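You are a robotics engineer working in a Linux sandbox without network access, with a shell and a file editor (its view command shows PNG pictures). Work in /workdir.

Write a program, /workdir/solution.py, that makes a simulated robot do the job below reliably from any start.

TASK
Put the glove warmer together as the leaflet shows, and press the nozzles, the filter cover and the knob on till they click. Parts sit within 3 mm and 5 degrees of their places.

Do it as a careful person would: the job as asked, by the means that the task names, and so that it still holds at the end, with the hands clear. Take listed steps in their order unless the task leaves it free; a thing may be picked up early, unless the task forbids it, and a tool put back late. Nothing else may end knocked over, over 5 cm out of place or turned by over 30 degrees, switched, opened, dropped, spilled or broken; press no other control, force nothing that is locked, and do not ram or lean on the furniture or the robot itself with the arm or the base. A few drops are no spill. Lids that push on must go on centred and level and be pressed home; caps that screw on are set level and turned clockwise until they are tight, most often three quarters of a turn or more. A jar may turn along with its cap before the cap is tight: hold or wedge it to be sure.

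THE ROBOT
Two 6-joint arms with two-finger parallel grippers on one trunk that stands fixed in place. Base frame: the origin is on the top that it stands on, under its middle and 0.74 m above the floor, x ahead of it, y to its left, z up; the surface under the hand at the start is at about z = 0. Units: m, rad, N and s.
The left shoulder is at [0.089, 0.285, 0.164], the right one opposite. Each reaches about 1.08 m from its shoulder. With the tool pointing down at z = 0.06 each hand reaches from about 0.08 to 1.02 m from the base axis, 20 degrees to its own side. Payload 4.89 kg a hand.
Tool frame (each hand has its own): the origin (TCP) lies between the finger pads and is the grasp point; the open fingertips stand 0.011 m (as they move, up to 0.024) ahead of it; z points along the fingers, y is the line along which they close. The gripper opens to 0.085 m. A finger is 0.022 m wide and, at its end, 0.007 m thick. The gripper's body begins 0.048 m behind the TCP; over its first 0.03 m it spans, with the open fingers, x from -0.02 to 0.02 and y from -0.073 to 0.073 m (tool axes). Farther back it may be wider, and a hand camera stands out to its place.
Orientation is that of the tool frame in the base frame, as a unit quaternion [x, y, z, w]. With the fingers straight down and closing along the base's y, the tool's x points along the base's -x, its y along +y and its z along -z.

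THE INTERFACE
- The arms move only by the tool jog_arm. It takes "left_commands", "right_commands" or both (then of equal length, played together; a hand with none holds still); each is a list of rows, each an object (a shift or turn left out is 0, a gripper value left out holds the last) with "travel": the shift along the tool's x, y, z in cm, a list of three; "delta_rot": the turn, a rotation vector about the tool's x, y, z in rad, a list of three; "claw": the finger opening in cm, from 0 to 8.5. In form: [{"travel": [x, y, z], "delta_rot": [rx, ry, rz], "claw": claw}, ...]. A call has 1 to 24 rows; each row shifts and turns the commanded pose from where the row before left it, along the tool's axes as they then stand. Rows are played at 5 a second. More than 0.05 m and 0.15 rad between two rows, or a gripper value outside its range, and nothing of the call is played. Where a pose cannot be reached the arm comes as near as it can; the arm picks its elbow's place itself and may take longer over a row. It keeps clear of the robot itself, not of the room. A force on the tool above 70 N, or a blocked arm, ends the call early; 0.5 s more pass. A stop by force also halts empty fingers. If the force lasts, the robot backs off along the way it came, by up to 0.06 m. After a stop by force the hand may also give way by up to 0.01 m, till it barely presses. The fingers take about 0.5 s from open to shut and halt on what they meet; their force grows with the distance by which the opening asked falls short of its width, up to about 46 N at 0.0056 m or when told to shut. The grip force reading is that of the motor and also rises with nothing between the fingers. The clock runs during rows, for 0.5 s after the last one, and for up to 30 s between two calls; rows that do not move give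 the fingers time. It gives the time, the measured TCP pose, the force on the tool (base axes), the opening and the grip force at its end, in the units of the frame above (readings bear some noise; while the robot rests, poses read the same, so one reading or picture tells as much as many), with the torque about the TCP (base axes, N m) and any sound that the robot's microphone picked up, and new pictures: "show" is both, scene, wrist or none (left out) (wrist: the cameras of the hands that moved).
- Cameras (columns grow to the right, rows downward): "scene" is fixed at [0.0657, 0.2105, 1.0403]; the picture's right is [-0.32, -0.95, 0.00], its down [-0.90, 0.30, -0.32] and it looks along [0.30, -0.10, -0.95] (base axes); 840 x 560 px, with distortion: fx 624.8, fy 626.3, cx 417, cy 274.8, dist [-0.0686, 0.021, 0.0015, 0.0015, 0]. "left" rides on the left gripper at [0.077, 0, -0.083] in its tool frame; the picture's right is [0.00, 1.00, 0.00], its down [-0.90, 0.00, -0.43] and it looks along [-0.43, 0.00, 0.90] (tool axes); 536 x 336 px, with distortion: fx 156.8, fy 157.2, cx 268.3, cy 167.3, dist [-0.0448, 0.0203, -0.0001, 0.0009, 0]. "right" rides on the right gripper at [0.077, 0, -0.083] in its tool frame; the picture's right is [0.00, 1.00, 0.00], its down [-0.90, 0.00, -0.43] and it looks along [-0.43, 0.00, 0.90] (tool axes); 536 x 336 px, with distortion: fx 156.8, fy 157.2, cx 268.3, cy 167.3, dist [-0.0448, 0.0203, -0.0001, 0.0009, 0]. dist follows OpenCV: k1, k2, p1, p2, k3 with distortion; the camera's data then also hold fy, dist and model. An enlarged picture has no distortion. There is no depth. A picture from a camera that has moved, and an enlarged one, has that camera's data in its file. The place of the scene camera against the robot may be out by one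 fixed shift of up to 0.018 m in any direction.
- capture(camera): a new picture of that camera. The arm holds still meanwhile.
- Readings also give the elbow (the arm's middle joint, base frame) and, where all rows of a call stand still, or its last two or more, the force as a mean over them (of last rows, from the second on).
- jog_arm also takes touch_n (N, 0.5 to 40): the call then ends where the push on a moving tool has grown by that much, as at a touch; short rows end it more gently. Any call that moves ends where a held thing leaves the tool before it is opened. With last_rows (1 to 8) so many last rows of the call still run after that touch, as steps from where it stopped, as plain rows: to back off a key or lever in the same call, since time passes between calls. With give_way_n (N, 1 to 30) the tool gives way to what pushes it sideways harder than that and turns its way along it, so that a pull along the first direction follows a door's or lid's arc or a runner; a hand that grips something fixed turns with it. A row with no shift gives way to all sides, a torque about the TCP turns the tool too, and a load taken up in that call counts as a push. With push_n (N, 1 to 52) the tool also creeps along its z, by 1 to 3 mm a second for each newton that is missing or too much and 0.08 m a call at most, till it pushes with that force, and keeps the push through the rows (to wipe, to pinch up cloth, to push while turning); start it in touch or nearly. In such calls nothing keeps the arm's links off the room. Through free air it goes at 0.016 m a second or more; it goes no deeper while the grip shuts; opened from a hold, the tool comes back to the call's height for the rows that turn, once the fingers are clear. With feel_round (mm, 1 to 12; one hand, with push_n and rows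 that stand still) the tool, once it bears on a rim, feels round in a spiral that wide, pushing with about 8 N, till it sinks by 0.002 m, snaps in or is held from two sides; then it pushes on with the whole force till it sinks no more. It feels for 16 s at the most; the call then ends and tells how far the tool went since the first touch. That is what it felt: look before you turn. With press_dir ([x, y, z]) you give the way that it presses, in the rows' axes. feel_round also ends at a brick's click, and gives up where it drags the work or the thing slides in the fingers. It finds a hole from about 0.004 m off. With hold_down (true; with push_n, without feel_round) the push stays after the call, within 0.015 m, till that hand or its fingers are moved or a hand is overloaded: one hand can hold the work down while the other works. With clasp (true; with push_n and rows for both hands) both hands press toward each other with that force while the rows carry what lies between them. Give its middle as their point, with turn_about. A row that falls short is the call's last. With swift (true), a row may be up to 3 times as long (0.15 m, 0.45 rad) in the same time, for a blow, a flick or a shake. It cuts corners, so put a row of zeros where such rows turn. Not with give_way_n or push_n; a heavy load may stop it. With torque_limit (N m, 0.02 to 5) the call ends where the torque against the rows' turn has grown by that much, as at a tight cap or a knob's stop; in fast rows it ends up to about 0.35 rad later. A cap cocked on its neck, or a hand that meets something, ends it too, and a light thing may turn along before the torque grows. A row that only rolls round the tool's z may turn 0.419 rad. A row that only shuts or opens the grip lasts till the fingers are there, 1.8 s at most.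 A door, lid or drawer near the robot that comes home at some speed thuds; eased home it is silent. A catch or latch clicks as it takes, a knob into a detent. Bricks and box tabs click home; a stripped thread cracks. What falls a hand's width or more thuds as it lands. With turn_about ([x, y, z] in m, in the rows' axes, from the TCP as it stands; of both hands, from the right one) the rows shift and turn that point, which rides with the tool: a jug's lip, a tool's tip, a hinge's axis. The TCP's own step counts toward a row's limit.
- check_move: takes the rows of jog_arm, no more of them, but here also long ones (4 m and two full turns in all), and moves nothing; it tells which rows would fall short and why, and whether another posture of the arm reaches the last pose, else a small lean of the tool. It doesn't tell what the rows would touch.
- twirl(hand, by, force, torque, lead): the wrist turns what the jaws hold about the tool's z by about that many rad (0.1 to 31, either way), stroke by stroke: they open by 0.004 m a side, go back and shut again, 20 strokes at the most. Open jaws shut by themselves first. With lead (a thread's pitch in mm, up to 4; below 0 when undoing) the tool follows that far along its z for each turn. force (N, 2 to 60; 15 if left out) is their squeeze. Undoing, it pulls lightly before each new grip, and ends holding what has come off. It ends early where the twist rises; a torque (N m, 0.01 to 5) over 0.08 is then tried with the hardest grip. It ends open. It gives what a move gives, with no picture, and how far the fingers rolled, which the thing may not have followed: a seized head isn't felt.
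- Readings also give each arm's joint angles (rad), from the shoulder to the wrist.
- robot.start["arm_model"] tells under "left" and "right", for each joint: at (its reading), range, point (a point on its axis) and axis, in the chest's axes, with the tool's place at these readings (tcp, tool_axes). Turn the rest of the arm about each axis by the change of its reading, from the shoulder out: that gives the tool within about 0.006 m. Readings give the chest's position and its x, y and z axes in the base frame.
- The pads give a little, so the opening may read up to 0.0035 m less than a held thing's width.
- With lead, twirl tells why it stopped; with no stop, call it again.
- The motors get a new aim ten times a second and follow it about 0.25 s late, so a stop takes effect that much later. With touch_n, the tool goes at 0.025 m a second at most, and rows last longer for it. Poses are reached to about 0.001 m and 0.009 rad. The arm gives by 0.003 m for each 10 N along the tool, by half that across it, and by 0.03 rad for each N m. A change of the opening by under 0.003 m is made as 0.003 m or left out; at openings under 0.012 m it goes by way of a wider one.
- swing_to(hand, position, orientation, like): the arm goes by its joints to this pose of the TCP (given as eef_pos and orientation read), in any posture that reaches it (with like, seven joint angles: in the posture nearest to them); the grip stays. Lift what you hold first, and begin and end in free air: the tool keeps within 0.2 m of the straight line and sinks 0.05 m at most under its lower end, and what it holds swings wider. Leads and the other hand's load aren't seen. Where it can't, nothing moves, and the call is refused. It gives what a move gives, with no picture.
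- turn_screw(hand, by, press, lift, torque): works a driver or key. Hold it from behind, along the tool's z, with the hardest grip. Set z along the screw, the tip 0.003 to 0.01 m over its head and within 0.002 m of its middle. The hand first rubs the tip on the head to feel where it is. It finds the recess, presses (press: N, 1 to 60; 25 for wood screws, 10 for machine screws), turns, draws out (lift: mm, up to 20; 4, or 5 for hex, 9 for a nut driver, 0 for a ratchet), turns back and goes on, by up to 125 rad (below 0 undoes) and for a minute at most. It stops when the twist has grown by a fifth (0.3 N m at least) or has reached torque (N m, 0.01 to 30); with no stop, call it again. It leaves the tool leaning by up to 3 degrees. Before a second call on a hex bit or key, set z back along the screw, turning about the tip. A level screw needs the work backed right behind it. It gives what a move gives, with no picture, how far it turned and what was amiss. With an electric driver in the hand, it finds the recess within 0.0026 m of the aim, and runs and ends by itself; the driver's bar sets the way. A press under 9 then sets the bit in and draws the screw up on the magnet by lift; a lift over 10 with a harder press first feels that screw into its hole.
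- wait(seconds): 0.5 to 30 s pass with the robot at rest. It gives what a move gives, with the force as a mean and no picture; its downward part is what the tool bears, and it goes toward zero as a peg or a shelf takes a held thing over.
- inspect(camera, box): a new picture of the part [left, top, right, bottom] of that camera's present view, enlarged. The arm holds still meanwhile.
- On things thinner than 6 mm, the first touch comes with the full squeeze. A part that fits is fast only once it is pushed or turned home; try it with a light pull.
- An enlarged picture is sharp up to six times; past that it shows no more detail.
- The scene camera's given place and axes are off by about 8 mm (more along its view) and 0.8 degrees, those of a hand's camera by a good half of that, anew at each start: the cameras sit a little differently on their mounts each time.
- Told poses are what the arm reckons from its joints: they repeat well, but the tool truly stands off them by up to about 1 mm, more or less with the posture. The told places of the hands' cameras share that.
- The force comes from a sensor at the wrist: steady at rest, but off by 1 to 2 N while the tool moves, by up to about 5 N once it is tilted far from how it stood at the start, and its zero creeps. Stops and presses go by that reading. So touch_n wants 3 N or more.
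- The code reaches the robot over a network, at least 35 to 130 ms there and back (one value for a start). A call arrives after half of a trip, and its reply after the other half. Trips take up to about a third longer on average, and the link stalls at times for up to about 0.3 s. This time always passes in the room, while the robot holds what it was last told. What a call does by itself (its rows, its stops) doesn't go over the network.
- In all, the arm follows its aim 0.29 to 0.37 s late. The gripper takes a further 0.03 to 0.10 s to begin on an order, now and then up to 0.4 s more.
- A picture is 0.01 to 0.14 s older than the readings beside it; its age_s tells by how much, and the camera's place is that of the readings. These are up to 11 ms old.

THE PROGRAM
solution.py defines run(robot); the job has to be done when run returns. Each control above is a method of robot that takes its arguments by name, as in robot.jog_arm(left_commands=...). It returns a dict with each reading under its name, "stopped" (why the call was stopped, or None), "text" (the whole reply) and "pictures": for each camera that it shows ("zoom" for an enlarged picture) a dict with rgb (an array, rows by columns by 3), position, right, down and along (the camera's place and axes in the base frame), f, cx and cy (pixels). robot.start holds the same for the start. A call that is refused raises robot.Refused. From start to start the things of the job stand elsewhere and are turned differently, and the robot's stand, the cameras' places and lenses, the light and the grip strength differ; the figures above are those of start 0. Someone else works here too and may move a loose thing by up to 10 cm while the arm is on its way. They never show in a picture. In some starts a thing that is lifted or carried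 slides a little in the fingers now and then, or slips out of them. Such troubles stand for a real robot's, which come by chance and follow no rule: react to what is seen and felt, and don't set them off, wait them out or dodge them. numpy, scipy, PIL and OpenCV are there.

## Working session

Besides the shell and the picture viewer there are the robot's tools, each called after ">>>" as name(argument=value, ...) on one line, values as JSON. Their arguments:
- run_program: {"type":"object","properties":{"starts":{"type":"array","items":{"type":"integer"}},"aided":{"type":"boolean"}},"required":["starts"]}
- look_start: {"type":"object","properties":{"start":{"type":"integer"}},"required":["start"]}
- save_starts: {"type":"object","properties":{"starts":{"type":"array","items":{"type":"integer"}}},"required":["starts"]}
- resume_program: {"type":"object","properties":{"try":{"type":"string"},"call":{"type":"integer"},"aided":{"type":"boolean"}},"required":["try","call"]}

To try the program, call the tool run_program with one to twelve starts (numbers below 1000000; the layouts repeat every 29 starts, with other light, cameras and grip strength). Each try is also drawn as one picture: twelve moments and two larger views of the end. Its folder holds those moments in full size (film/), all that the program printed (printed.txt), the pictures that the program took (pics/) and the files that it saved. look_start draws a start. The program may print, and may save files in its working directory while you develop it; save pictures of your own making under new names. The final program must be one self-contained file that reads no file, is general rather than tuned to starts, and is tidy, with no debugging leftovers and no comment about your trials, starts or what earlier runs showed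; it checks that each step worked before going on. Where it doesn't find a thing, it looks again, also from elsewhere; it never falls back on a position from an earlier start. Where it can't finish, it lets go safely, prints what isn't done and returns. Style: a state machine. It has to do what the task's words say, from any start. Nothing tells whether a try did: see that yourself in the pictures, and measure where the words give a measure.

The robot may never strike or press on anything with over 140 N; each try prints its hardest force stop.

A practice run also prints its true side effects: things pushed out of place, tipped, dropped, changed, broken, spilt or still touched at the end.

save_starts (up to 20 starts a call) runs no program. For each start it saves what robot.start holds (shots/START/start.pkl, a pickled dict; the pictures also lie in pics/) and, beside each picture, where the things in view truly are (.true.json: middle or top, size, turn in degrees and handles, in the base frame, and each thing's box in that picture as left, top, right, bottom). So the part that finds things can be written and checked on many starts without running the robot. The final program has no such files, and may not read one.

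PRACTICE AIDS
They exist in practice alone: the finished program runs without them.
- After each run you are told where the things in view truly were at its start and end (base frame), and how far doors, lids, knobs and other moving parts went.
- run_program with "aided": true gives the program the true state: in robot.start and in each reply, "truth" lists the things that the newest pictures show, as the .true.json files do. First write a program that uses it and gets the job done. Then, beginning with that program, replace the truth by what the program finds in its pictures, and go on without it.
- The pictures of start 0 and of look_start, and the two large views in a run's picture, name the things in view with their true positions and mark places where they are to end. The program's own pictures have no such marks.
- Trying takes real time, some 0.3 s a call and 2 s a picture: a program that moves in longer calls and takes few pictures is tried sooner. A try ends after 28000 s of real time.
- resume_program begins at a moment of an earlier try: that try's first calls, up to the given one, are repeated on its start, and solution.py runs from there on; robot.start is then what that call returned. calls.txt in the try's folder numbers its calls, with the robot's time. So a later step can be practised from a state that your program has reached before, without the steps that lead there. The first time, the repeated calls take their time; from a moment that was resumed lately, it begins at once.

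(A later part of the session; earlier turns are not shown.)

```bash
cd /workdir && cat src/p3_motion.py src/p4_vision.py
```

```text
# ---------------------------------------------------------------------------------------------
# Moving the arms
# ---------------------------------------------------------------------------------------------
class Trouble(Exception):
    """A step did not go as planned; the state machine decides what to try next."""


class NoWay(Trouble):
    """The arm hasn't moved, for want of a clear way."""


class Arms:
    """The robot's controls in terms of poses in the base frame."""

    def __init__(self, robot):
        self.robot, self.readings = robot, robot.start
        self.aim = {hand: self.tool(hand) for hand in HANDS}
        self.clicked = False

    def tool(self, hand):
        axes = Rotation.from_quat(self.readings[f"{hand}_orientation"]).as_matrix()
        return pose(self.readings[f"{hand}_eef_pos"], axes)

    def joints(self, hand):
        return np.delete(self.readings[f"{hand}_joint angles"], 2)

    def opening(self, hand):
        return self.readings[f"{hand}_finger_gap"]

    def force(self, hand):
        return vec(*self.readings.get(f"{hand}_mean force", self.readings[f"{hand}_force"]))

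    def note(self, reply):
        """Takes in a reply; returns why the arm was stopped, or None."""
        self.readings = reply
        self.clicked |= any(sound in str(reply.get("heard")) for sound in ("snap", "click"))
        return reply["stopped"] or ("the arm fell short" if "out of reach" in reply["text"] else None)

    def rows_to(self, hand, tools):
        steps = [inverse(a) @ b for a, b in zip([self.aim[hand], *tools[:-1]], tools)]
        return [{"travel": (100 * step[:3, 3]).tolist(), "delta_rot": rotvec_of(step[:3, :3]).tolist()}
                for step in steps]

    def follow(self, hand, tools, opening=None, **options):
        """Plays one row for each pose; returns why the arm was stopped, or None."""
        for first in range(0, len(tools), 24):
            chunk = tools[first:first + 24]
            rows = self.rows_to(hand, chunk)
            if opening is not None:
                rows[0]["claw"] = 100 * opening
            stopped = self.note(self.robot.jog_arm(**{f"{hand}_commands": rows}, **options))
            # Each move ends a little off by chance, so only half of a small miss is put down to the arm's sag.
            near = np.all(np.less(gap_between(chunk[-1], self.tool(hand)), (0.004, 0.03)))
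            self.aim[hand] = blend(chunk[-1], self.tool(hand), 0.5 if near and not stopped else 1)
            if stopped:
                return stopped
        return None

    def line(self, hand, goal, stride=0.03, rest=1, **options):
        """Moves the tool along a straight line, then rests for some rows."""
        start = self.aim[hand]
        distance, angle = gap_between(start, goal)
        count = int(max(distance / stride, angle / 0.1)) + 1
        tools = [blend(start, goal, share) for share in np.arange(1, count + 1) / count]
        return self.follow(hand, tools + [goal] * rest, **options)

    def settle(self, hand, goal):
        """Takes out what a move has fallen short of its goal."""
        for _ in range(3):
            if np.any(np.greater(gap_between(goal, self.tool(hand)), (0.0008, 0.007))):
                self.line(hand, goal, rest=2)

    def travel(self, hand, corners):
        way = interpolate(hand, corners, 0.04, 0.135)
        tools = list(forward(hand, way)[0])
        return self.follow(hand, tools[1:] + tools[-1:])

    def set_opening(self, hand, opening):
        return self.follow(hand, [self.aim[hand]] * 2, opening)

    def swing(self, hand, joints):
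        """Goes to a posture by the joints, which also turns a wrist over."""
        tool = forward(hand, joints)[0][0]
        self.note(self.robot.swing_to(hand=hand, position=tool[:3, 3].tolist(), like=np.insert(joints, 2, 0).tolist(),
                                      orientation=Rotation.from_matrix(tool[:3, :3]).as_quat().tolist()))
        self.aim[hand] = self.tool(hand)

    def rest(self):
        self.note(self.robot.wait(seconds=0.5))


# ---------------------------------------------------------------------------------------------
# What things look like
# ---------------------------------------------------------------------------------------------
# Colours as (log red/green, log blue/green), in light that gives the table the first tone of wood.
PALETTE = {
    "wood": [(0.32, -0.53), (0.27, -0.44), (0.42, -0.70)],
    "grey": [(0.03, -0.12)],
    "yellow": [(0.14, -0.95), (0.22, -1.5)],
    "orange": [(0.62, -0.75), (0.75, -1.25), (1.0, -1.0)],
    "sheen": [(0.5, -0.47), (0.33, -0.27), (0.21, -0.15)],
    "red": [(0.55, -0.2), (1.2, -0.3)],
    "teal": [(-0.5, -0.12), (-1.0, -0.12)],
    "blue": [(-0.25, 0.25), (-0.5, 0.55)],
}
# pieces: convex point sets with their colours. marks: points on edges in faces that look along +z,
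# each with the direction that leads from the bright side to the dark one. Below `sunk` it is hidden.
Shape = namedtuple("Shape", "pieces marks sunk", defaults=(-1,))
NO_MARKS = np.zeros((0, 2, 3))


def lathe(profile, spot=(0, 0)):
    return np.vstack([circle(48) * radius + (*spot, z) for radius, z in profile])


def box_corners(xs, ys, zs):
    return vec(*((x, y, z) for x in xs for y in ys for z in zs))


def hull_of(solid):
    x, y, z = solid.half + solid.margin
    return apply(solid.frame, lathe([(x, -z), (x, z)]) if solid.round else box_corners((-x, x), (-y, y), (-z, z)))


def ring_marks(radius, z, outward, spot=(0, 0), count=32):
    return np.stack([circle(count) * radius + (*spot, z), circle(count) * outward], 1)


def base_shape():
    sockets = [(lathe([(SOCKET_OUTER, DECK), (SOCKET_OUTER, SOCKET_TOP)], spot), f"glossy {colour}")
               for spot, colour in zip(SOCKETS, SOCKET_COLOURS)]
    ticks = []
    for angle in np.radians(np.arange(-30, 211, 30)):
        tick = flat_pose(*SHAFT, DECK, angle)
        ticks += [(apply(tick, vec(radius, side * 0.0008, 0)), side * tick[:3, 1])
                  for radius in (0.024, 0.027) for side in (-1, 1)]
        ticks += [(apply(tick, vec(0.0254 + side * 0.0033, 0, 0)), side * tick[:3, 0]) for side in (-1, 1)]
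    return Shape(sockets, np.array(ticks))


def part_shape(kind):
    radius, height, marks = kind.radius, kind.height, NO_MARKS
    if kind is TRAY:
        corners = box_corners(*((TRAY_CORNER - half, half - TRAY_CORNER) for half in TRAY_HALF), (0,))
        wall = [(TRAY_CORNER, 0), (TRAY_CORNER, height - 0.001), (TRAY_CORNER - 0.0008, height)]
        pieces = [np.vstack([lathe(wall, corner[:2]) for corner in corners])]
    elif kind in TUBES:
        pieces = [lathe([(radius - 0.001, 0), (radius, 0.001), (radius, height - NECK)]),
                  lathe([(NECK_RADIUS, height - NECK), (NECK_RADIUS, height)])]
        marks = ring_marks(BORE, height, -1, count=48)
    else:
        pieces = [lathe([(CROWNS[kind][0][0], 0)] + [(r, height - depth) for r, depth in CROWNS[kind]])]
    if kind is COVER:
        marks = np.vstack([ring_marks(ring + side * COVER_RING_WIDTH / 2, height, -side, count=16)
                           for ring in COVER_RINGS for side in (-1, 1)])
    return Shape([(piece, kind.colour) for piece in pieces], marks)


def leaflet_shape():
    top = LEAFLET_HEIGHT * vec(0, np.tan(LEAFLET_LEAN), 1)
    corners = [side * LEAFLET_HALF_WIDTH * EX + share * top for side in (-1, 1) for share in (0, 1)]
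    return Shape([(np.array(corners), "white")], NO_MARKS)


def hand_pieces(opening):
    """Convex point sets, in the tool frame, that cover the hand as its camera sees it."""
    half, tip = opening / 2, fingertip(opening)
    pieces = [box_corners((-0.02, 0.02), (-0.073, 0.073), (-0.06, -0.048)),
              box_corners((-0.02, 0.03), (-0.073, 0.073), (-0.09, -0.06))]
    for side in (-1, 1):
        sections = [box_corners((-wide, wide), (side * inner, side * outer), (z,)) for wide, inner, outer, z in (
            (0.011, half, half + 0.008, tip), (0.011, half, half + 0.014, tip - 0.037),
            (0.015, half, half + 0.028, tip - 0.04), (0.02, 0.006, 0.062 + 0.15 * opening, -0.055))]
        pieces += [np.vstack(pair) for pair in zip(sections, sections[1:])]
    return pieces


BASE_SHAPE, LEAFLET_SHAPE = base_shape(), leaflet_shape()
SHAPES = {step.kind: part_shape(step.kind) for step in STEPS}


# ---------------------------------------------------------------------------------------------
# Pictures
# ---------------------------------------------------------------------------------------------
LENS_GAP = 0.03  # nothing comes nearer to a camera


def told_frame(picture):
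    axes = np.column_stack([picture[name] for name in ("right", "down", "along")])
    return pose(picture["position"], Rotation.from_matrix(axes).as_matrix())


@dataclass
class Camera:
    mount: np.ndarray  # its told frame in the tool frame
    lens: dict  # the data of its plain pictures
    correction: np.ndarray = field(default_factory=pose)  # its true frame in the told one
    table: np.ndarray = None  # the table's colour in its pictures

    def box_around(self, tool, points):
        """The part of the plain picture to enlarge so as to see those of the points that are in it."""
        size = vec(*self.lens["rgb"].shape[1::-1])
        local = apply(inverse(tool @ self.mount @ self.correction), points)
        flat = local[:, :2] / np.maximum(local[:, 2:], 0.005)
        radial = np.minimum((flat ** 2).sum(1, keepdims=True), 3)
        flat *= np.polyval([*self.lens["dist"][1::-1], 1], radial)
        pixels = np.clip(flat * self.lens["f"] + (self.lens["cx"], self.lens["cy"]), 0, size)
        half = size / 2 * np.clip(((np.ptp(pixels, axis=0) + 12) / size).max(), 1 / 6, 1)
        middle = np.clip((pixels.min(0) + pixels.max(0)) / 2, half, size - half)
        return np.r_[middle - half, middle + half].round().astype(int).tolist()


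class View:
    """An undistorted picture of a hand camera."""

    def __init__(self, camera, picture, opening, arms=()):
        self.camera, self.told, self.opening, self.arms = camera, told_frame(picture), opening, list(arms)
        self.tool = self.told @ inverse(camera.mount)
        self.rgb = cv2.GaussianBlur(picture["rgb"].astype(np.float32), (0, 0), 0.8)
        self.focal, self.centre = picture["f"], vec(picture["cx"], picture["cy"])
        self.masks = {}
        if camera.table is None:
            tone = np.log(self.rgb + 8)
            wooden = norm(tone[..., ::2] - tone[..., 1:2] - PALETTE["wood"][0]) < 0.22
            camera.table = np.median(self.rgb[wooden & (self.open_area() > 0)], 0)

    @property
    def frame(self):
        return self.told @ self.camera.correction

    @property
    def eye(self):
        return self.frame[:3, 3]

    def project(self, points):
        """The pixels and depths of points."""
        local = apply(inverse(self.frame), points)
        depth = np.maximum(local[..., 2], 0.005)
        return local[..., :2] / depth[..., None] * self.focal + self.centre, depth

    def sample(self, image, pixels, outside=0.0):
        places = np.clip(pixels, -1e4, 1e4).astype(np.float32).reshape(len(pixels), -1, 2)
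        values = cv2.remap(image, places, None, cv2.INTER_LINEAR, borderValue=(outside,) * 3)
        return values.reshape(pixels.shape[:-1] + image.shape[2:])

    def mask(self, colour):
        """How surely each pixel has this colour, from 0 to 1."""
        if not self.masks:
            tone = np.log(self.rgb + 8) - np.log(self.camera.table + 8).astype(np.float32)
            chroma = tone[..., ::2] - tone[..., 1:2] + np.float32(PALETTE["wood"][0])
            away = {name: np.min([norm(chroma - np.float32(shade)) for shade in shades], 0)
                    for name, shades in PALETTE.items()}
            second = np.sort(list(away.values()), 0)[:2]
            for name, distance in away.items():
                self.masks[name] = np.clip(0.5 + (second.sum(0) - 2 * np.minimum(distance, second[1])
                                                  - np.maximum(distance - second[1], 0)) / 0.16, 0, 1)
            self.masks["white"] = self.masks["grey"] * np.minimum(np.exp(tone[..., 1]) / 1.3, 1)
            for name in ("orange", "red"):
                self.masks[name] = np.minimum(self.masks[name] + 0.7 * self.masks["sheen"], 1)
            for name in SOCKET_COLOURS:  # a highlight washes the colour out, but not to the deck's grey
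                self.masks[f"glossy {name}"] = np.maximum(self.masks[name], 0.6 * (1 - self.masks["grey"]))
        return self.masks[colour]

    def open_area(self, screens=()):
        """1 where neither the hand nor any of the solids `screens` covers the picture."""
        area = np.ones(self.rgb.shape[:2], np.float32)
        for points in [apply(self.tool, piece) for piece in hand_pieces(self.opening)] + [*map(hull_of, screens)]:
            local = apply(inverse(self.frame), points)
            ahead, behind = local[local[:, 2] > LENS_GAP, None], local[local[:, 2] <= LENS_GAP]
            if len(ahead):
                cut = ahead + (behind - ahead) * (ahead[..., 2:] - LENS_GAP) / (ahead - behind)[..., 2:]
                local = np.vstack([ahead[:, 0], cut.reshape(-1, 3)])
                pixels = local[:, :2] / local[:, 2:] * self.focal + self.centre
                cv2.fillConvexPoly(area, cv2.convexHull(pixels.astype(np.int32)), 0)
        return cv2.erode(area, np.ones((7, 7), np.uint8), borderValue=0)


# ---------------------------------------------------------------------------------------------
# Fitting a shape to the edges in pictures
# ---------------------------------------------------------------------------------------------
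# support: the share of the edges in sight that were found; sight: the share that was in sight.
Fit = namedtuple("Fit", "frame support sight")
# The edge points in sight, the ways that move them along their normals, and what was found at them.
Edges = namedtuple("Edges", "points ways offsets worth sight")
NEAR_REACH, NEAR_SCALE = 0.0025, 0.0007  # m, and m for each pixel


def outline(view, points, count=72):
    """Points on the outline of a convex point set, the outward normals there, and its polygon."""
    pixels, depth = view.project(points)
    corners = cv2.convexHull(pixels.astype(np.float32), returnPoints=False)[:, 0]
    following = np.roll(corners, -1)
    sides = pixels[following] - pixels[corners]
    run = np.r_[0, np.cumsum(norm(sides) * (depth[corners] + depth[following]))]
    place = np.interp((np.arange(count) + 0.5) / count * run[-1], run, np.arange(len(run)))
    side, share = place.astype(int), place[:, None] % 1
    normals = unit(sides[side]) @ vec((0, -1), (1, 0))
    return points[corners[side]] * (1 - share) + points[following[side]] * share, normals, pixels[corners]


def expected_edges(view, shape, frame, with_marks):
    """Yields the points, picture normals and inner colour (None for marks) of the shape's edges."""
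    outlines = [outline(view, apply(frame, piece)) for piece, _ in shape.pieces]
    for (points, normals, polygon), (_, colour) in zip(outlines, shape.pieces):
        beyond, bare = view.project(points)[0] + 2 * normals, apply(inverse(frame), points)[:, 2] > shape.sunk
        for other in (other.astype(np.float32) for _, _, other in outlines if other is not polygon):
            bare &= [cv2.pointPolygonTest(other, pixel, False) < 0 for pixel in beyond.tolist()]
        yield points[bare], normals[bare], colour
    if with_marks and len(shape.marks):
        points, across = apply(frame, shape.marks[:, 0]), shape.marks[:, 1] @ frame[:3, :3].T
        along = view.project(points + 1e-4 * np.cross(across, frame[:3, 2]))[0] - view.project(points)[0]
        facing = unit(view.eye - points) @ frame[:3, 2] > 0.3
        yield points[facing], (unit(along) @ vec((0, -1), (1, 0)))[facing], None


def edge_offsets(view, points, normals, colour, reach):
    """How far out along its normal the edge near each point lies (m; nan where there is none), and how much it tells.

    From near by an edge counts even where shade or gloss hides the part's colour, but it tells less.
    """
    pixels, depth = view.project(points)
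    scale = depth / view.focal
    span = np.clip(reach / scale, 2.0, 60)
    steps = np.arange(-2 * int(span.max()) - 10, 2 * int(span.max()) + 11) / 2
    lines = pixels[:, None] + steps[:, None] * normals[:, None]
    sideways = normals[:, None, ::-1] * (1, -1)
    profile = sum(view.sample(view.rgb, lines + offset * sideways, np.nan) for offset in (-1, 0, 1)) / 3
    slope = gaussian_filter1d(profile, 1.5, 1, order=1)
    if colour is None:
        strength = -slope.mean(2) / (gaussian_filter1d(profile.mean(2), 3, 1) + 20) * 40
        coloured = weight = np.ones_like(strength)
    else:
        inside = view.sample(view.mask(colour), lines)
        inner, outer = np.roll(inside, 6, 1), np.roll(inside, -6, 1)
        strength, coloured = norm(slope), (inner - outer) / (inner + 0.3)
        near = (reach < NEAR_REACH) & (scale < NEAR_SCALE)
        weight = np.maximum(coloured, 0.45 * (1 - inner * outer) * (strength > 2) * near[:, None])
    peak = (strength >= np.roll(strength, 1, 1)) & (strength > np.roll(strength, -1, 1))
    usable = peak & (np.abs(steps) <= span[:, None]) & (weight > 0.15) & (strength > 1)
    merit = np.where(usable, np.sqrt(np.abs(strength)) * weight * (1 - 0.5 * (steps / span[:, None]) ** 2), 0)
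    best, rows = np.clip(merit.argmax(1), 1, None), np.arange(len(points))
    before, at, after = (strength[rows, best + offset] for offset in (-1, 0, 1))
    fraction = 0.5 * (before - after) / np.minimum(before - 2 * at + after, -1e-6)
    offsets = np.where(usable.any(1), (steps[best] + fraction / 2) * scale, np.nan)
    return offsets, np.where(coloured[rows, best] > 0.15, 1, 0.4)


def measure(view, area, shape, frame, reach):
    """Looks for a shape's edges in the open area of a view."""
    found, total = [(np.zeros((0, 3)), np.zeros((0, 3)), np.zeros(0), np.zeros(0))], 0
    for points, normals, colour in expected_edges(view, shape, frame, reach < NEAR_REACH):
        total += len(points)
        seen = view.sample(area, view.project(points)[0]) > 0.99 if len(points) else []
        if np.any(seen):
            points, normals = points[seen], normals[seen]
            slant = ((view.project(points)[0] - view.centre) / view.focal * normals).sum(1)
            ways = np.column_stack([normals, -slant]) @ view.frame[:3, :3].T
            found.append((points, ways, *edge_offsets(view, points, normals, colour, reach)))
    points, *rest = map(np.concatenate, zip(*found))
    return Edges(points, *rest, len(points) / max(total, 1))


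def leverage(edges, pivot):
    """The change of each edge offset for a shift along, and a turn about, each axis of `pivot`."""
    return np.hstack([edges.ways @ pivot[:3, :3], np.cross(edges.points - pivot[:3, 3], edges.ways) @ pivot[:3, :3]])


def fit(views, areas, shape, frame, pivot, slack, reach, camera_slack=(0,) * 6, doubt=0.0):
    """Moves `frame` until the shape's edges meet those in the views, which must lie within `reach`.

    `slack` tells how freely it may shift along and turn about the axes of `pivot`. With `camera_slack`
    the mounting of the views' camera is corrected too. The views may disagree by `doubt`.
    """
    slack, change = np.r_[slack, camera_slack], np.zeros(12)
    start, camera = inverse(pivot) @ frame, views[0].camera
    mounting = camera.correction
    blur = np.mean([norm(view.eye - frame[:3, 3]) / view.focal for view in views])
    reaches = [r for r in reach * 0.62 ** np.arange(12) if r > 0.0012 + doubt] + [0.0012 + doubt] * 2
    for reach in reaches:
        measures = [measure(view, area, shape, frame, reach) for view, area in zip(views, areas)]
        levers = np.vstack([np.hstack([leverage(edges, pivot), -leverage(edges, view.frame)])
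                            for view, edges in zip(views, measures)]) * slack
        offsets, worth = np.hstack([(edges.offsets, edges.worth) for edges in measures])
        levers, found, worth = (values[np.isfinite(offsets)] for values in (levers, offsets, worth))
        sight = max(edges.sight for edges in measures)
        if len(found) < 8:
            return Fit(frame, 0.0, sight)
        step, trust = np.zeros(12), 20 * len(views) / len(offsets) / 0.0002 ** 2
        for tolerance in np.maximum(reach * vec(1, 0.6, 0.4, 0.3), 0.0005 + 1.5 * blur + doubt):
            weighted = levers.T * trust / (1 + ((found - levers @ step) / tolerance) ** 2) ** 2
            step = np.linalg.solve(weighted @ levers + np.eye(12), weighted @ found - change)
        change += step
        moved = change * slack
        frame = pivot @ pose(moved[:3], turn(moved[3:6])) @ start
        camera.correction = mounting @ pose(moved[6:9], turn(moved[9:]))
    agreeing = np.abs(found - levers @ step) < 0.0005 + 0.6 * blur + doubt
    return Fit(frame, worth[agreeing].sum() / len(offsets), sight)


def refit(view, area, shape, frame, pivot, slack, reach):
    """Fits a shape that is either just where it was thought to be or somewhere within `reach`."""
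    return max((fit([view], [area], shape, frame, pivot, slack, r) for r in sorted({0.95 * NEAR_REACH, reach})),
               key=lambda result: result.support)


# ---------------------------------------------------------------------------------------------
# Searching the table
# ---------------------------------------------------------------------------------------------
CELL = 0.004
TABLE_GRID = np.array([[(x, y, 0) for y in np.arange(-0.46, 0.74, CELL)] for x in np.arange(-0.06, 0.72, CELL)])
# A cue: points of a thing, all at one height, where a colour counts for it, or against it if weight < 0.
Cue = namedtuple("Cue", "colour weight points")


class TableMap:
    """The colours that a set of views shows in level planes over the table."""

    def __init__(self, views, areas):
        self.views, self.areas, self.planes = views, areas, {}

    def plane(self, colour, z):
        key = colour, round(z, 3)
        if key not in self.planes:
            total, count = 0, 0
            for view, area in zip(self.views, self.areas):
                pixels = view.project(TABLE_GRID + z * EZ)[0]
                seen = view.sample(area, pixels)
                total, count = total + seen * view.sample(view.mask(colour), pixels), count + seen
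            self.planes[key] = total / np.maximum(count, 1)
        return self.planes[key]

    def search(self, cues, headings, count, apart, least):
        """The level poses at which the cues match best, with their scores."""
        scores = []
        for heading in headings:
            score = 0
            for cue in cues:
                cells = np.round(cue.points @ turn(heading * EZ).T / CELL).astype(int)[:, :2]
                middle = np.abs(cells).max(0)
                kernel = np.zeros(2 * middle + 1, np.float32)
                np.add.at(kernel, tuple((cells + middle).T), cue.weight / len(cells))
                score = score + cv2.filter2D(self.plane(cue.colour, cue.points[0, 2]), -1, kernel,
                                             borderType=cv2.BORDER_CONSTANT)
            scores.append(score)
        best, chosen, found = np.max(scores, 0), np.argmax(scores, 0), []
        while len(found) < count and best.max() > least:
            cell = np.unravel_index(best.argmax(), best.shape)
            found.append((flat_pose(*TABLE_GRID[cell], headings[chosen[cell]]), best[cell]))
            best[norm(TABLE_GRID - TABLE_GRID[cell]) < apart] = 0
        return found


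def row_of(xs, y, z):
    return box_corners(xs, (y,), (z,))


def base_cues():
    along = np.linspace(-0.14, 0.14, 15)
    rims = [Cue(colour, 0.25, circle(16) * (SOCKET_OUTER - 0.0025) + (*spot, SOCKET_TOP))
            for spot, colour in zip(SOCKETS, SOCKET_COLOURS)]
    return rims + [Cue("grey", 0.4, row_of(along, -0.04, DECK)), Cue("grey", -0.2, row_of(along, 0.11, DECK))]


def leaflet_cues():
    along, slope = np.linspace(-1, 1, 21) * (LEAFLET_HALF_WIDTH - 0.006), np.tan(LEAFLET_LEAN)
    beside = (-LEAFLET_HALF_WIDTH - 0.012, LEAFLET_HALF_WIDTH + 0.012)
    return [Cue("grey", 0.4, row_of(along, 0.008 * slope, 0.008)), Cue("grey", -0.4, row_of(along, -0.008, 0)),
            Cue("white", 0.3, row_of(along, 0.12 * slope, 0.12)), Cue("white", 0.3, row_of(along, 0.24 * slope, 0.24)),
            Cue("grey", -0.1, row_of(beside, 0.008 * slope, 0.008))]


def part_cues(part):
    """Cuts through a part that rests at the origin, and a ring round the highest one."""
    solid, steps = part.solid(), np.arange(-24, 25) * CELL
    low, high = (extreme(hull_of(solid._replace(margin=0))[:, 2]) for extreme in (min, max))
    cues = []
    for share in (0.3, 0.6, 0.85):
        points = box_corners(steps, steps, (low + share * (high - low),))
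        away = distance_to_solid(solid, points) + solid.margin
        cues.append(Cue(part.kind.colour, 1 / 3, points[away < -0.002]))
    return cues + [Cue(part.kind.colour, -0.6, points[np.abs(away - 0.012) < 0.003])]
```

```bash
cd /workdir && cat src/p5_eyes.py src/p6_choose.py
```

```text
# ---------------------------------------------------------------------------------------------
# Finding things
# ---------------------------------------------------------------------------------------------
CAMERA_SLACK = (0.005,) * 3 + (0.01,) * 3
VIEWS_DOUBT = 0.001  # m by which pictures from afar may disagree
# A held part hasn't slid, has slid a little or has slid far: its odds, and where along the part's
# axis the fit starts, with its slack and reach.
SLIDES = ((1.0, 0, (0.0005, 0.0005, 0.0001, 0.005, 0.006, 0.005), 0.95 * NEAR_REACH),
          (0.9, 0, (0.002, 0.0005, 0.005, 0.005, 0.025, 0.005), 0.008),
          (0.78, 0, (0.008, 0.0005, 0.01, 0.005, 0.12, 0.005), 0.016),
          *((0.75, shift, (0.004, 0.0005, 0.006, 0.005, 0.06, 0.005), 0.008)
            for shift in (-0.01, -0.018, -0.026, 0.01)))
# Parts with like ends but for dark marks on one: the height of that end, and a dark and a bright radius on it.
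MARKED_ENDS = {KNOB: (0, 0.003, 0.008), COVER: (COVER.height, 0.011, 0.014)}


def convincing(result, sight=0.2, support=0.45):
    return result.support > support and result.sight > sight


def surroundings(part, margin):
    return hull_of(part.solid()._replace(margin=margin))


def landmarks(base, spot):
    """Points round the sockets next to a spot on the base, and round the dial if that is the spot."""
    away = norm(vec(*SOCKETS) - spot)
    near = [(*socket, SOCKET_TOP) for socket, distance in zip(SOCKETS, away) if distance <= 1.35 * away.min()]
    return apply(base, np.vstack([circle(12) * 0.03 + centre for centre in near + [(*SHAFT, DECK)] * (spot == SHAFT)]))


def shows_other_end(view, part):
    """Whether the end of a part that faces the camera is plain where it should be marked, or the reverse."""
    facing = unit(view.eye - part.middle) @ part.axis
    if part.kind not in MARKED_ENDS or abs(facing) < 0.5:
        return False
    (marked_end, *radii), end = MARKED_ENDS[part.kind], part.kind.height * (facing > 0)
    dark, bright = (view.sample(view.rgb, view.project(apply(part.frame, circle(24) * radius + end * EZ))[0]).max(1)
                    for radius in radii)
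    return (np.percentile(dark, 20) < 0.8 * np.percentile(bright, 20)) != (end == marked_end)


def guesses(table, kind, fallen):
    """Yields parts where the colours suggest them; a fallen one may lie, lean or be on the deck."""
    attitudes = [(0, CUP_FLOOR if kind in TUBES else 0, 16)]  # tilt in degrees, level and how many to try
    if fallen and kind is COVER:
        attitudes += [(180, 0, 4), (180, DECK, 4)]
    if fallen:
        attitudes.append((0, DECK, 4))
    if fallen and kind is not TRAY:
        attitudes += [(90, 0, 6), (90, DECK, 4), (68, 0, 4), (42, 0, 4)]
    for tilt, level, count in attitudes:
        attitude = resting(kind, np.radians(tilt), level)
        headings = np.radians(np.arange(0, 180 if tilt == 90 or kind is TRAY else 360 if tilt % 180 else 1, 10))
        for frame, _ in table.search(part_cues(Part(kind, attitude)), headings, count, 0.03, 0.2):
            yield Part(kind, frame @ attitude)


class Eyes:
    """Takes pictures with the hand cameras and keeps the world in step with them."""

    def __init__(self, arms, world):
        self.arms, self.world = arms, world
        self.ruled_out = []  # parts that a closer look hasn't confirmed
        pictures = arms.readings["pictures"]
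        self.cameras = {hand: Camera(inverse(arms.tool(hand)) @ told_frame(pictures[hand]), pictures[hand])
                        for hand in HANDS}

    def look(self, hand, points=None):
        """A view that shows the points, or all that the camera sees."""
        self.arms.rest()
        camera = self.cameras[hand]
        whole = [0, 0, *camera.lens["rgb"].shape[1::-1]]
        box = whole if points is None else camera.box_around(self.arms.tool(hand), points)
        picture = self.arms.robot.inspect(camera=hand, box=box)["pictures"]["zoom"]
        return View(camera, picture, self.arms.opening(hand),
                    [solid for arm in HANDS for solid in arm_solids(arm, self.arms.joints(arm))])

    def fit_base(self, views, base, spot, slack, reach, camera_slack=None):
        areas = [view.open_area(self.world.part_solids() + view.arms) for view in views]
        problem = BASE_SHAPE, base, base @ flat_pose(*spot), (slack[0], slack[0], 0, 0, 0, slack[1]), reach
        if len(views) == 1 and not camera_slack:
            return refit(*views, *areas, *problem)
        return fit(views, areas, *problem, camera_slack or (0,) * 6)

    def area_for(self, view, part):
        """The part of a view where nothing stands in front of a part."""
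        nearer = part.middle + 0.002 * unit(view.eye - part.middle)
        return view.open_area([solid for solid in self.world.solids([part]) + view.arms
                               if distance_to_solid(solid, nearer) < distance_to_solid(solid, part.middle)])

    def fit_part(self, views, part, pivot, slack, reach, sunk=-1, change=pose()):
        """Fits a part, beginning at its frame as altered by `change`."""
        areas = [self.area_for(view, part) for view in views]
        problem = SHAPES[part.kind]._replace(sunk=sunk), part.frame @ change, pivot, slack, reach
        return refit(*views, *areas, *problem) if len(views) == 1 else fit(views, areas, *problem, doubt=VIEWS_DOUBT)

    def fit_standing(self, views, part, reach):
        """Fits a part that stands on a known level."""
        sunk = part.step.mouth - part.step.seat if part.step else CUP_TOP if part.kind in TUBES else -1
        slack = reach, reach, 0, 0, 0, 0.15 if part.kind is TRAY else 0
        return self.fit_part(views, part, pose(part.middle), slack, reach, sunk)

    def fit_resting(self, views, part, reach):
        """Fits a part that stands, or that lies either way round; one that seems propped up may stand after all."""
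        kind = part.kind
        if part.step or kind is TRAY or part.axis[2] > 0.9999:
            return self.fit_standing(views, part, reach)
        slack = reach, reach, reach / 2, 0.12, 0.12, 0.15
        changes = [pose()] if kind in (FILTER, KNOB) else [pose(), end_for_end(kind)]
        lying = max((self.fit_part(views, part, pose(part.middle), slack, reach, change=change) for change in changes),
                    key=lambda result: result.support)
        x, y, z = Part(kind, lying.frame).middle
        if abs(lying.frame[2, 2]) > 0.8:
            level = DECK if z - kind.height / 2 > DECK / 2 else CUP_FLOOR if kind in TUBES else 0
            standing = max((self.fit_standing(views, Part(kind, flat_pose(x, y, level) @ change), reach)
                            for change in (changes if kind is COVER else [pose()])), key=lambda result: result.support)
            if standing.support > lying.support - 0.1:
                return standing
        return lying

    def locate(self, hand, part, reach=0.008):
        """Looks closely at a resting part, and notes where it is if the fit is convincing."""
        view = self.look(hand, surroundings(part, reach))
        result = self.fit_resting([view], part, reach)
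        if convincing(result):
            part.frame = result.frame
            if not part.step and shows_other_end(view, part):
                part.frame = part.frame @ end_for_end(part.kind)
        return result

    def is_still_there(self, hand, part):
        """False if the camera has the part's place in sight, and doesn't show it there."""
        result = self.fit_resting([self.look(hand, surroundings(part, 0.008))], part, 0.005)
        return result.support > 0.5 or result.sight < 0.3

    def locate_held(self, hand, part):
        """Looks how a part lies between the pads, where it can only slide and tilt; False if it isn't there."""
        view = self.look(hand, surroundings(part, 0.008))
        pads = apply(view.tool, (fingertip(2 * part.kind.radius) - 0.008) * EZ)
        across = unit(np.cross(view.tool[:3, 1], part.axis))
        pivot = pose(pads, np.column_stack([across, np.cross(part.axis, across), part.axis]))
        result, best = None, -1
        for odds, shift, slack, reach in SLIDES:
            trial = self.fit_part([view], part, pivot, slack, reach, change=pose(shift * EZ))
            merit = trial.support * trial.sight ** 0.5 * odds
            if merit > best:
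                result, best = trial, merit
            if result.support > 0.9 and convincing(result, sight=0.4):
                break
        if convincing(result):
            part.frame = result.frame
        return convincing(result)

    def locate_place(self, hand, step):
        """Where the foot of the part in this hand has to go, or None if the base isn't where it was."""
        world = self.world
        if step.kind in NOZZLES:
            tube = world.part_at(next(other for other in STEPS if other.kind in TUBES and other.spot == step.spot))
            neck = tube.foot + (tube.kind.height - NECK) * tube.axis
            view = self.look(hand, neck + box_corners(*[(-0.025, 0.025)] * 3))
            result = self.fit_part([view], tube, pose(neck), (0.002, 0.002, 0, 0, 0, 0), 0.005, tube.kind.height - 0.04)
            if not convincing(result, support=0.7):
                return None
            tube.frame = result.frame
            return shifted(tube.frame, (tube.kind.height - NECK) * EZ)
        view = self.look(hand, landmarks(world.base, step.spot))
        result = self.fit_base([view], world.base, step.spot, (0.002, 0.003), 0.005)
        if not convincing(result, 0.04, 0.55):
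            return None
        world.move_base(result.frame)
        return world.place_of(step)

    def is_gone(self, view, part):
        """Whether the view plainly shows something else where a part should be."""
        across, along = np.linspace(-0.6, 0.6, 5) * part.kind.radius, np.linspace(0.3, 0.8, 4) * part.kind.height
        pixels = view.project(apply(part.frame, box_corners(across, across, along)))[0]
        seen = view.sample(self.area_for(view, part), pixels) > 0.99
        colours = ("white", "sheen") if part.kind.colour == "white" else (part.kind.colour,)  # shade tints white
        return (seen.mean() > 0.5 and sum(view.sample(view.mask(name), pixels)[seen].mean() for name in colours) < 0.25
                and not convincing(self.fit_resting([view], part, 0.006)))

    def base_is_gone(self, view):
        """Whether the view has the base's place in sight, and shows there neither it nor a part that sits on it."""
        result = self.fit_base([view], self.world.base, (0, 0), (0.003, 0.01), 0.006)
        return result.sight > 0.15 and result.support < 0.3 and not any(
            convincing(self.fit_standing([view], part, 0.004), 0.5, 0.8) for part in self.world.parts if part.step)

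    def follow_base(self, views):
        """Finds a base that has been moved; False if the views don't show it."""
        base = self.find_base(views)
        if base is not None:
            self.world.move_base(base)
        return base is not None

    def find_base(self, views, camera_slack=None):
        table = TableMap(views, [view.open_area(view.arms) for view in views])
        for frame, _ in table.search(base_cues(), np.radians(np.arange(0, 360, 4)), 1, 0.05, 0.5):
            result = self.fit_base(views, frame, (0, 0), (0.01, 0.05), 0.012, camera_slack)
            if convincing(result):
                return result.frame
        return None

    def find_leaflet(self, views):
        """Finds the leaflet's sheet anywhere but on the base, which is grey too; None if the views don't show it."""
        areas = [view.open_area(FIXTURES + [self.world.body_solid()] + view.arms) for view in views]
        facing_robot = np.radians(np.arange(-130, -49, 2))
        fits = [fit(views, areas, LEAFLET_SHAPE, frame, frame, (0.01, 0.01, 0, 0, 0, 0.03), 0.012)
                for frame, _ in TableMap(views, areas).search(leaflet_cues(), facing_robot, 3, 0.05, 0.15)]
        best = max(fits, key=lambda result: result.support, default=None)
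        return best.frame if best and convincing(best, support=0.55) else None

    def find_parts(self, views, fallen=False):
        """Adds the missing parts to the world as far as the views show them, the tall ones first."""
        world = self.world
        known = FIXTURES + world.part_solids() + world.socket_solids() + [world.leaflet_solid()]
        table = TableMap(views, [view.open_area(known + view.arms) for view in views])
        for kind in sorted(set(world.missing()), key=lambda kind: (-kind.height, kind.name)):
            doubtful = []
            for guess in filter(self.may_be, guesses(table, kind, fallen)):
                result = self.fit_resting(views, guess, 0.01)
                if convincing(result, support=0.8) and self.may_be(Part(kind, result.frame)):
                    world.add(Part(kind, result.frame))
                elif len(views) > 1 and convincing(result, support=0.58 if fallen else 0.45):
                    doubtful.append(result)
            for result in sorted(doubtful, key=lambda result: -result.support):
                if self.may_be(Part(kind, result.frame)):
                    world.add(Part(kind, result.frame))

    def may_be(self, part):
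        """Whether such a part is missing and might be there."""
        return part.kind in self.world.missing() and self.world.has_room(part) and not any(
            other.kind is part.kind and norm(other.middle - part.middle) < 0.008 and other.axis @ part.axis > 0.9
            for other in self.ruled_out)


# ---------------------------------------------------------------------------------------------
# Choosing grips and viewpoints
# ---------------------------------------------------------------------------------------------
PARK = {hand: backward(hand, pose(place, tool_axes(np.pi)))[0][0]
        for hand, place in zip(HANDS, ((0.7, 0.42, 0.42), (0.45, -0.5, 0.35)))}
HEADINGS = np.radians(np.arange(0, 360, 10))
LEANS = np.radians((0, 10, -10, 20, -20, 30, -30, 40, -40, 50, 60, -60, 70, -75, 90, -90))
AMPLE = 0.012  # more clearance than this makes a grip no better
JOINT_COST = 0.15  # for each radian that the joints have to go
FAIR_COST, DETOUR_COST = 3.5, 0.5
PICK_PLAY, PUT_PLAY = 0.018, 0.010  # how much wider than the part the fingers open
# pick: the tool in the part's frame. A move without a step sets the part aside, at `place`.
Move = namedtuple("Move", "cost hand part step place pick")
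Handling = namedtuple("Handling", "hand tool stroke")  # the tool pose at a part, and the shift that follows


def grasp_of(kind, lean, reach):
    """The tool in a part's frame, with the part's axis running across the pads."""
    axes = tool_axes(0, lean)
    inset = np.clip(PAD_HALF_WIDTH / max(abs(np.tan(lean)), 1e-6), 0.008, 0.012)
    height = reach + inset * np.cos(lean) + PAD_HALF_WIDTH * abs(np.sin(lean))
    return pose(height * EZ - (fingertip(2 * kind.radius) - inset) * axes[:, 2], axes)


def grasps_for(part, step):
    """Yields the ways to hold a part, each with its handicap, the plainest first.

    Leaning far, the fingers can't press a part home, and a tube hides its socket from the camera.
    """
    kind, balls = part.kind, hand_balls(2 * part.kind.radius)[PAD_BALLS:]
    most = 35 if step and step.clicks else 45 if step and kind in TUBES else 75 if part.upright else 95
    for lean in LEANS[np.abs(LEANS) < np.radians(most)]:
        for reach in [kind.reach] if part.upright else np.arange(kind.reach, 0, -0.027):
            grasp = (end_for_end(kind) if part.axis[2] < -0.9 else pose()) @ grasp_of(kind, lean, reach)
            if np.all(distance_to_solid(Part(kind, pose()).solid(), apply(grasp, balls[:, :3])) > balls[:, 3] - 0.004):
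                yield abs(lean) * (1.5 if step and step.clicks else 0.7) + 3 * (kind.reach - reach), grasp


def like_grasps(kind, grasp):
    """A grasp turned about the part's axis in all the ways that leave the part looking the same."""
    return np.array([flat_pose(0, 0, 0, heading) @ grasp for heading in ((0, np.pi) if kind is TRAY else HEADINGS)])


def lifted(tools, by):
    result = np.array(tools)
    result[..., 2, 3] += by
    return result


def backed(tools):
    """The tools drawn back along the fingers till those are clear of what was between them."""
    return tools @ pose(-0.045 * EZ)


def tools_at(point, ahead, headings, leans):
    """The tools, for all the headings and leans, that have a point that far ahead of the TCP."""
    return np.array([pose(point - ahead * axes[:, 2], axes)
                     for axes in (tool_axes(heading, lean) for lean in leans for heading in headings)])


def clear_above(tools, part):
    """The tools raised till the fingers are over the part, and over all that is low and loose."""
    fingertips = placed_balls(tools.reshape(-1, 4, 4), hand_balls(2 * part.kind.radius)[:4])[0][..., 2].min(1)
    return lifted(tools, np.squeeze(max(surroundings(part, 0.018)[:, 2].max(), 0.078) - fingertips))


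def lookout(tool, step):
    """The pose, above and behind the one that seats a part, from which the camera sees the place."""
    rise = 0.03 + (step.mouth - step.seat if step else 0)
    back = (0.025 + 0.045 * max(tool[2, 0], 0)) * unit(tool[:3, 0] * (1, 1, 0))
    return shifted(tool, rise * EZ - back)


def grip_on(kind, held):
    balls = part_balls(kind)
    return Grip(2 * kind.radius, np.column_stack([apply(held, balls[:, :3]), balls[:, 3]]))


class Planner:
    """Chooses hands, grips and places by how much room they leave and how far the joints have to go."""

    def __init__(self, world):
        self.world = world
        self.shunned = {hand: [] for hand in HANDS}  # postures at which something went wrong
        self.taken_places = []  # places on the table that turned out not to be empty

    def space(self, hand, without=(), floor=0.0):
        return Space(hand, self.world.obstacles(without), PARK[OTHER[hand]], floor)

    def stroke_costs(self, space, lows, highs, opening):
        """The postures at the lower ends of straight strokes, and how poor each stroke is (inf if blocked)."""
        joints, free = space.room_at(lows, Grip(opening))
        for share in (1, 0.65, 0.3):
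            open_ones = free > -0.002
            between = lows + share * (highs - lows)
            free[open_ones] = np.minimum(free[open_ones], space.room_at(between[open_ones], Grip(opening))[1])
        costs = np.where(free > -0.002, 100 * np.maximum(AMPLE - free, 0), np.inf)
        costs += 0.1 * np.abs(joints[:, 5]) + 3 * np.abs(lows[:, 2, 1])  # a rolled wrist; fingers at unlike heights
        for shunned in self.shunned[space.hand]:
            costs += 2 * np.exp(-(norm(joints - shunned) / 0.5) ** 2)
        return joints, costs

    def put_costs(self, space, kind, step, place, grasps):
        """Like `stroke_costs`, for putting a part in a place that the camera has to see first."""
        puts = place @ grasps
        joints, costs = self.stroke_costs(space, puts, clear_above(puts, Part(kind, place)), 2 * kind.radius + PUT_PLAY)
        lookouts = np.array([lookout(put, step) for put in puts])
        costs[space.room_at(lookouts, grip_on(kind, inverse(grasps[0])))[1] < 0.003] = np.inf
        if step and kind not in NOZZLES:
            marks = landmarks(self.world.base, step.spot)
            costs += [0.8 * (apply(inverse(tool), marks)[:, 0] < -0.005).mean() for tool in lookouts]
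        return joints, costs

    def move_to(self, part, step, place, without=()):
        """The best way to bring a part to a place, or None."""
        kind, best = part.kind, None
        spaces = [self.space(hand, [part, *without]) for hand in HANDS]
        for handicap, grasp in grasps_for(part, step):
            if best and best.cost < handicap + 0.4:
                continue
            grasps = like_grasps(kind, grasp)
            picks, opening = part.frame @ grasps, 2 * kind.radius + PICK_PLAY
            for space in spaces:
                here, pick_costs = self.stroke_costs(space, picks, clear_above(picks, part), opening)
                if np.isinf(pick_costs).all():
                    continue
                there, put_costs = self.put_costs(space, kind, step, place, grasps)
                costs = handicap + pick_costs[:, None] + put_costs + JOINT_COST * np.abs(here[:, None] - there).sum(2)
                if costs.min() < (best.cost if best else np.inf):
                    best = Move(costs.min(), space.hand, part, step, place, grasps[costs.min(1).argmin()])
        return best

    def put_for(self, move, held, joints):
        """The best tool pose to bring a held part to its place, from the posture `joints`, or None."""
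        place = self.world.place_of(move.step) if move.step else move.place
        grasps = like_grasps(move.part.kind, inverse(held))
        there, costs = self.put_costs(self.space(move.hand, [move.part]), move.part.kind, move.step, place, grasps)
        costs += JOINT_COST * np.abs(there - joints).sum(1)
        return place @ grasps[costs.argmin()] if np.isfinite(costs).any() else None

    def handling(self, part, tools, opening, stroke, ends, joints):
        """The best hand, and the best of the tool poses at a part, for straight ways to all the `ends`; or None."""
        choices = []
        for hand in HANDS:
            costs = 4 * np.arccos(np.minimum(-tools[:, 2, 2], 1))
            for end in ends:
                there, more = self.stroke_costs(self.space(hand, [part]), tools, end, opening)
                costs += more + JOINT_COST / 2 * np.abs(there - joints[hand]).sum(1)
            choices.append((costs.min(), hand, tools[costs.argmin()]))
        cost, hand, tool = min(choices, key=lambda choice: choice[0])
        return Handling(hand, tool, stroke) if np.isfinite(cost) else None

    def fingertips_on(self, part, strokes, joints):
        """Yields how to set the shut fingers on top of a part, for each of the strokes; None where they can't.

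        To drag it they may also lean far, and then bear on it with their lower edge.
        """
        rise = part.kind.height / 2 if abs(part.axis[2]) > 0.9 else part.kind.radius / norm(part.axis[:2])
        for stroke in strokes:
            top = part.middle + rise * EZ - 0.1 * stroke
            tools = tools_at(top, fingertip(0), HEADINGS, np.radians((0, 15, -15)))
            if stroke.any():
                for side in (-1, 1):
                    leaning = tools_at(top, fingertip(0), HEADINGS, side * np.radians((30, 45, 60)))
                    tools = np.vstack([tools, leaning @ pose(side * PAD_HALF_WIDTH * EX)])
            yield self.handling(part, tools, 0, stroke, (lifted(tools, 0.04), pose(stroke) @ tools), joints)

    def fingers_on_ends(self, part, strokes, joints):
        """Like `fingertips_on`, for taking a short, lying part by its ends."""
        opening, across = part.kind.height + PICK_PLAY, heading_of(part.axis) + vec(-0.5, 0.5) * np.pi
        if abs(part.axis[2]) < 0.3 and opening < FULL_OPENING:
            tools = tools_at(part.middle, fingertip(part.kind.height) - 0.007, across, np.radians(range(-70, 71, 5)))
            for stroke in strokes:
                ends = backed(tools), pose(stroke) @ tools, pose(stroke) @ backed(tools)
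                yield self.handling(part, tools, opening, stroke, ends, joints)

    def ways_out(self, part):
        """Level strokes that give a part more room, the best first."""
        strokes = 0.05 * circle(16)
        passed = np.linspace(0 * strokes, strokes, 6)[:, :, None] + apply(part.frame, part_balls(part.kind)[:, :3])
        room = np.min([distance_to_solid(solid, passed) for solid in self.world.solids([part]) + ARM_FEET], (0, 3))
        ranks = np.argsort(-np.minimum(room, 0.06).mean(0))
        return [strokes[i] for i in ranks if i == ranks[0] or room[1:, i].min() > room[0, i]]

    def free_places(self, part, lying=False):
        """Empty places on the table, the nearest first; a lying part points another way at each."""
        spots = box_corners(np.arange(0.22, 0.56, 0.04), np.arange(-0.3, 0.56, 0.04), (0.03,))
        solids = self.world.solids() + [block(place, (0, 0), (0.03, 0.03), 0, 0.06) for place in self.taken_places]
        room = np.min([distance_to_solid(solid, spots) for solid in solids], 0)
        spots = spots[room > part.solid().half[2 if lying else 0] + 0.05]
        return [flat_pose(x, y, 0, 2.4 * lying * rank) @ resting(part.kind, np.pi / 2 * lying)
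                for rank, (x, y, _) in enumerate(spots[np.argsort(norm(spots - part.foot))])]

    def moves_aside(self, part, lying=False):
        places = self.free_places(part, lying)[:60 if lying else 24:3]
        return filter(None, (self.move_to(part, None, place) for place in places))

    def place_aside(self, move, held, joints):
        """An empty place on the table where the part in hand can be put down, or None."""
        return next((place for lying in (False, True) for place in self.free_places(move.part, lying)[:24]
                     if self.put_for(move._replace(step=None, place=place), held, joints) is not None), None)

    def detours(self, part, step):
        """Yields moves that set the part or a neighbour aside, each with the cost of doing the step that way."""
        place = self.world.place_of(step)
        for other in sorted(self.world.loose(), key=lambda other: norm(other.middle - part.middle))[:4]:
            if other is part or self.move_to(part, step, place, [other]):
                for first in self.moves_aside(other):
                    was, other.frame = other.frame, first.place
                    second = self.move_to(part, step, place)
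                    other.frame = was
                    if second:
                        yield first._replace(cost=first.cost + second.cost + DETOUR_COST)

    def move_for(self, step):
        """The move that does a step or, where that is poor, one that prepares a better one; or None."""
        fitting = self.world.loose(step.kind)
        moves = list(filter(None, (self.move_to(part, step, self.world.place_of(step)) for part in fitting)))
        if all(move.cost > FAIR_COST for move in moves):
            moves += [move for part in fitting for move in self.detours(part, step)]
        if not moves:
            moves = [move for part in fitting if not part.upright for move in self.moves_aside(part, lying=True)]
        return min(moves, key=lambda move: move.cost, default=None)

    def viewpoint(self, hand, grip, target, distance, heading, lean, floor):
        """A clear posture, as near as may be to the heading and lean, that has the target in view past the mast."""
        choices = box_corners(HEADINGS, np.radians(np.arange(-20, 61, 10)), (0,))[:, :2]
        tools = [pose(target - axes @ (distance * EZ + CAMERA_IN_TOOL[:3, 3]), axes)
                 for axes in (tool_axes(*choice) for choice in choices)]
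        joints, free = self.space(hand, floor=floor).room_at(tools, grip)
        costs = 0.5 * np.abs(wrap(choices[:, 0] - np.radians(heading))) + np.abs(choices[:, 1] - np.radians(lean))
        sight = np.linspace(target, (tools @ CAMERA_IN_TOOL)[:, :3, 3], 20)[4:]
        costs += 100 * np.maximum(0.02 - np.min([distance_to_solid(solid, sight) for solid in FIXTURES], (0, 1)), 0)
        return joints[np.where(free > 0.015, costs, np.inf).argmin()] if free.max() > 0.015 else None
```

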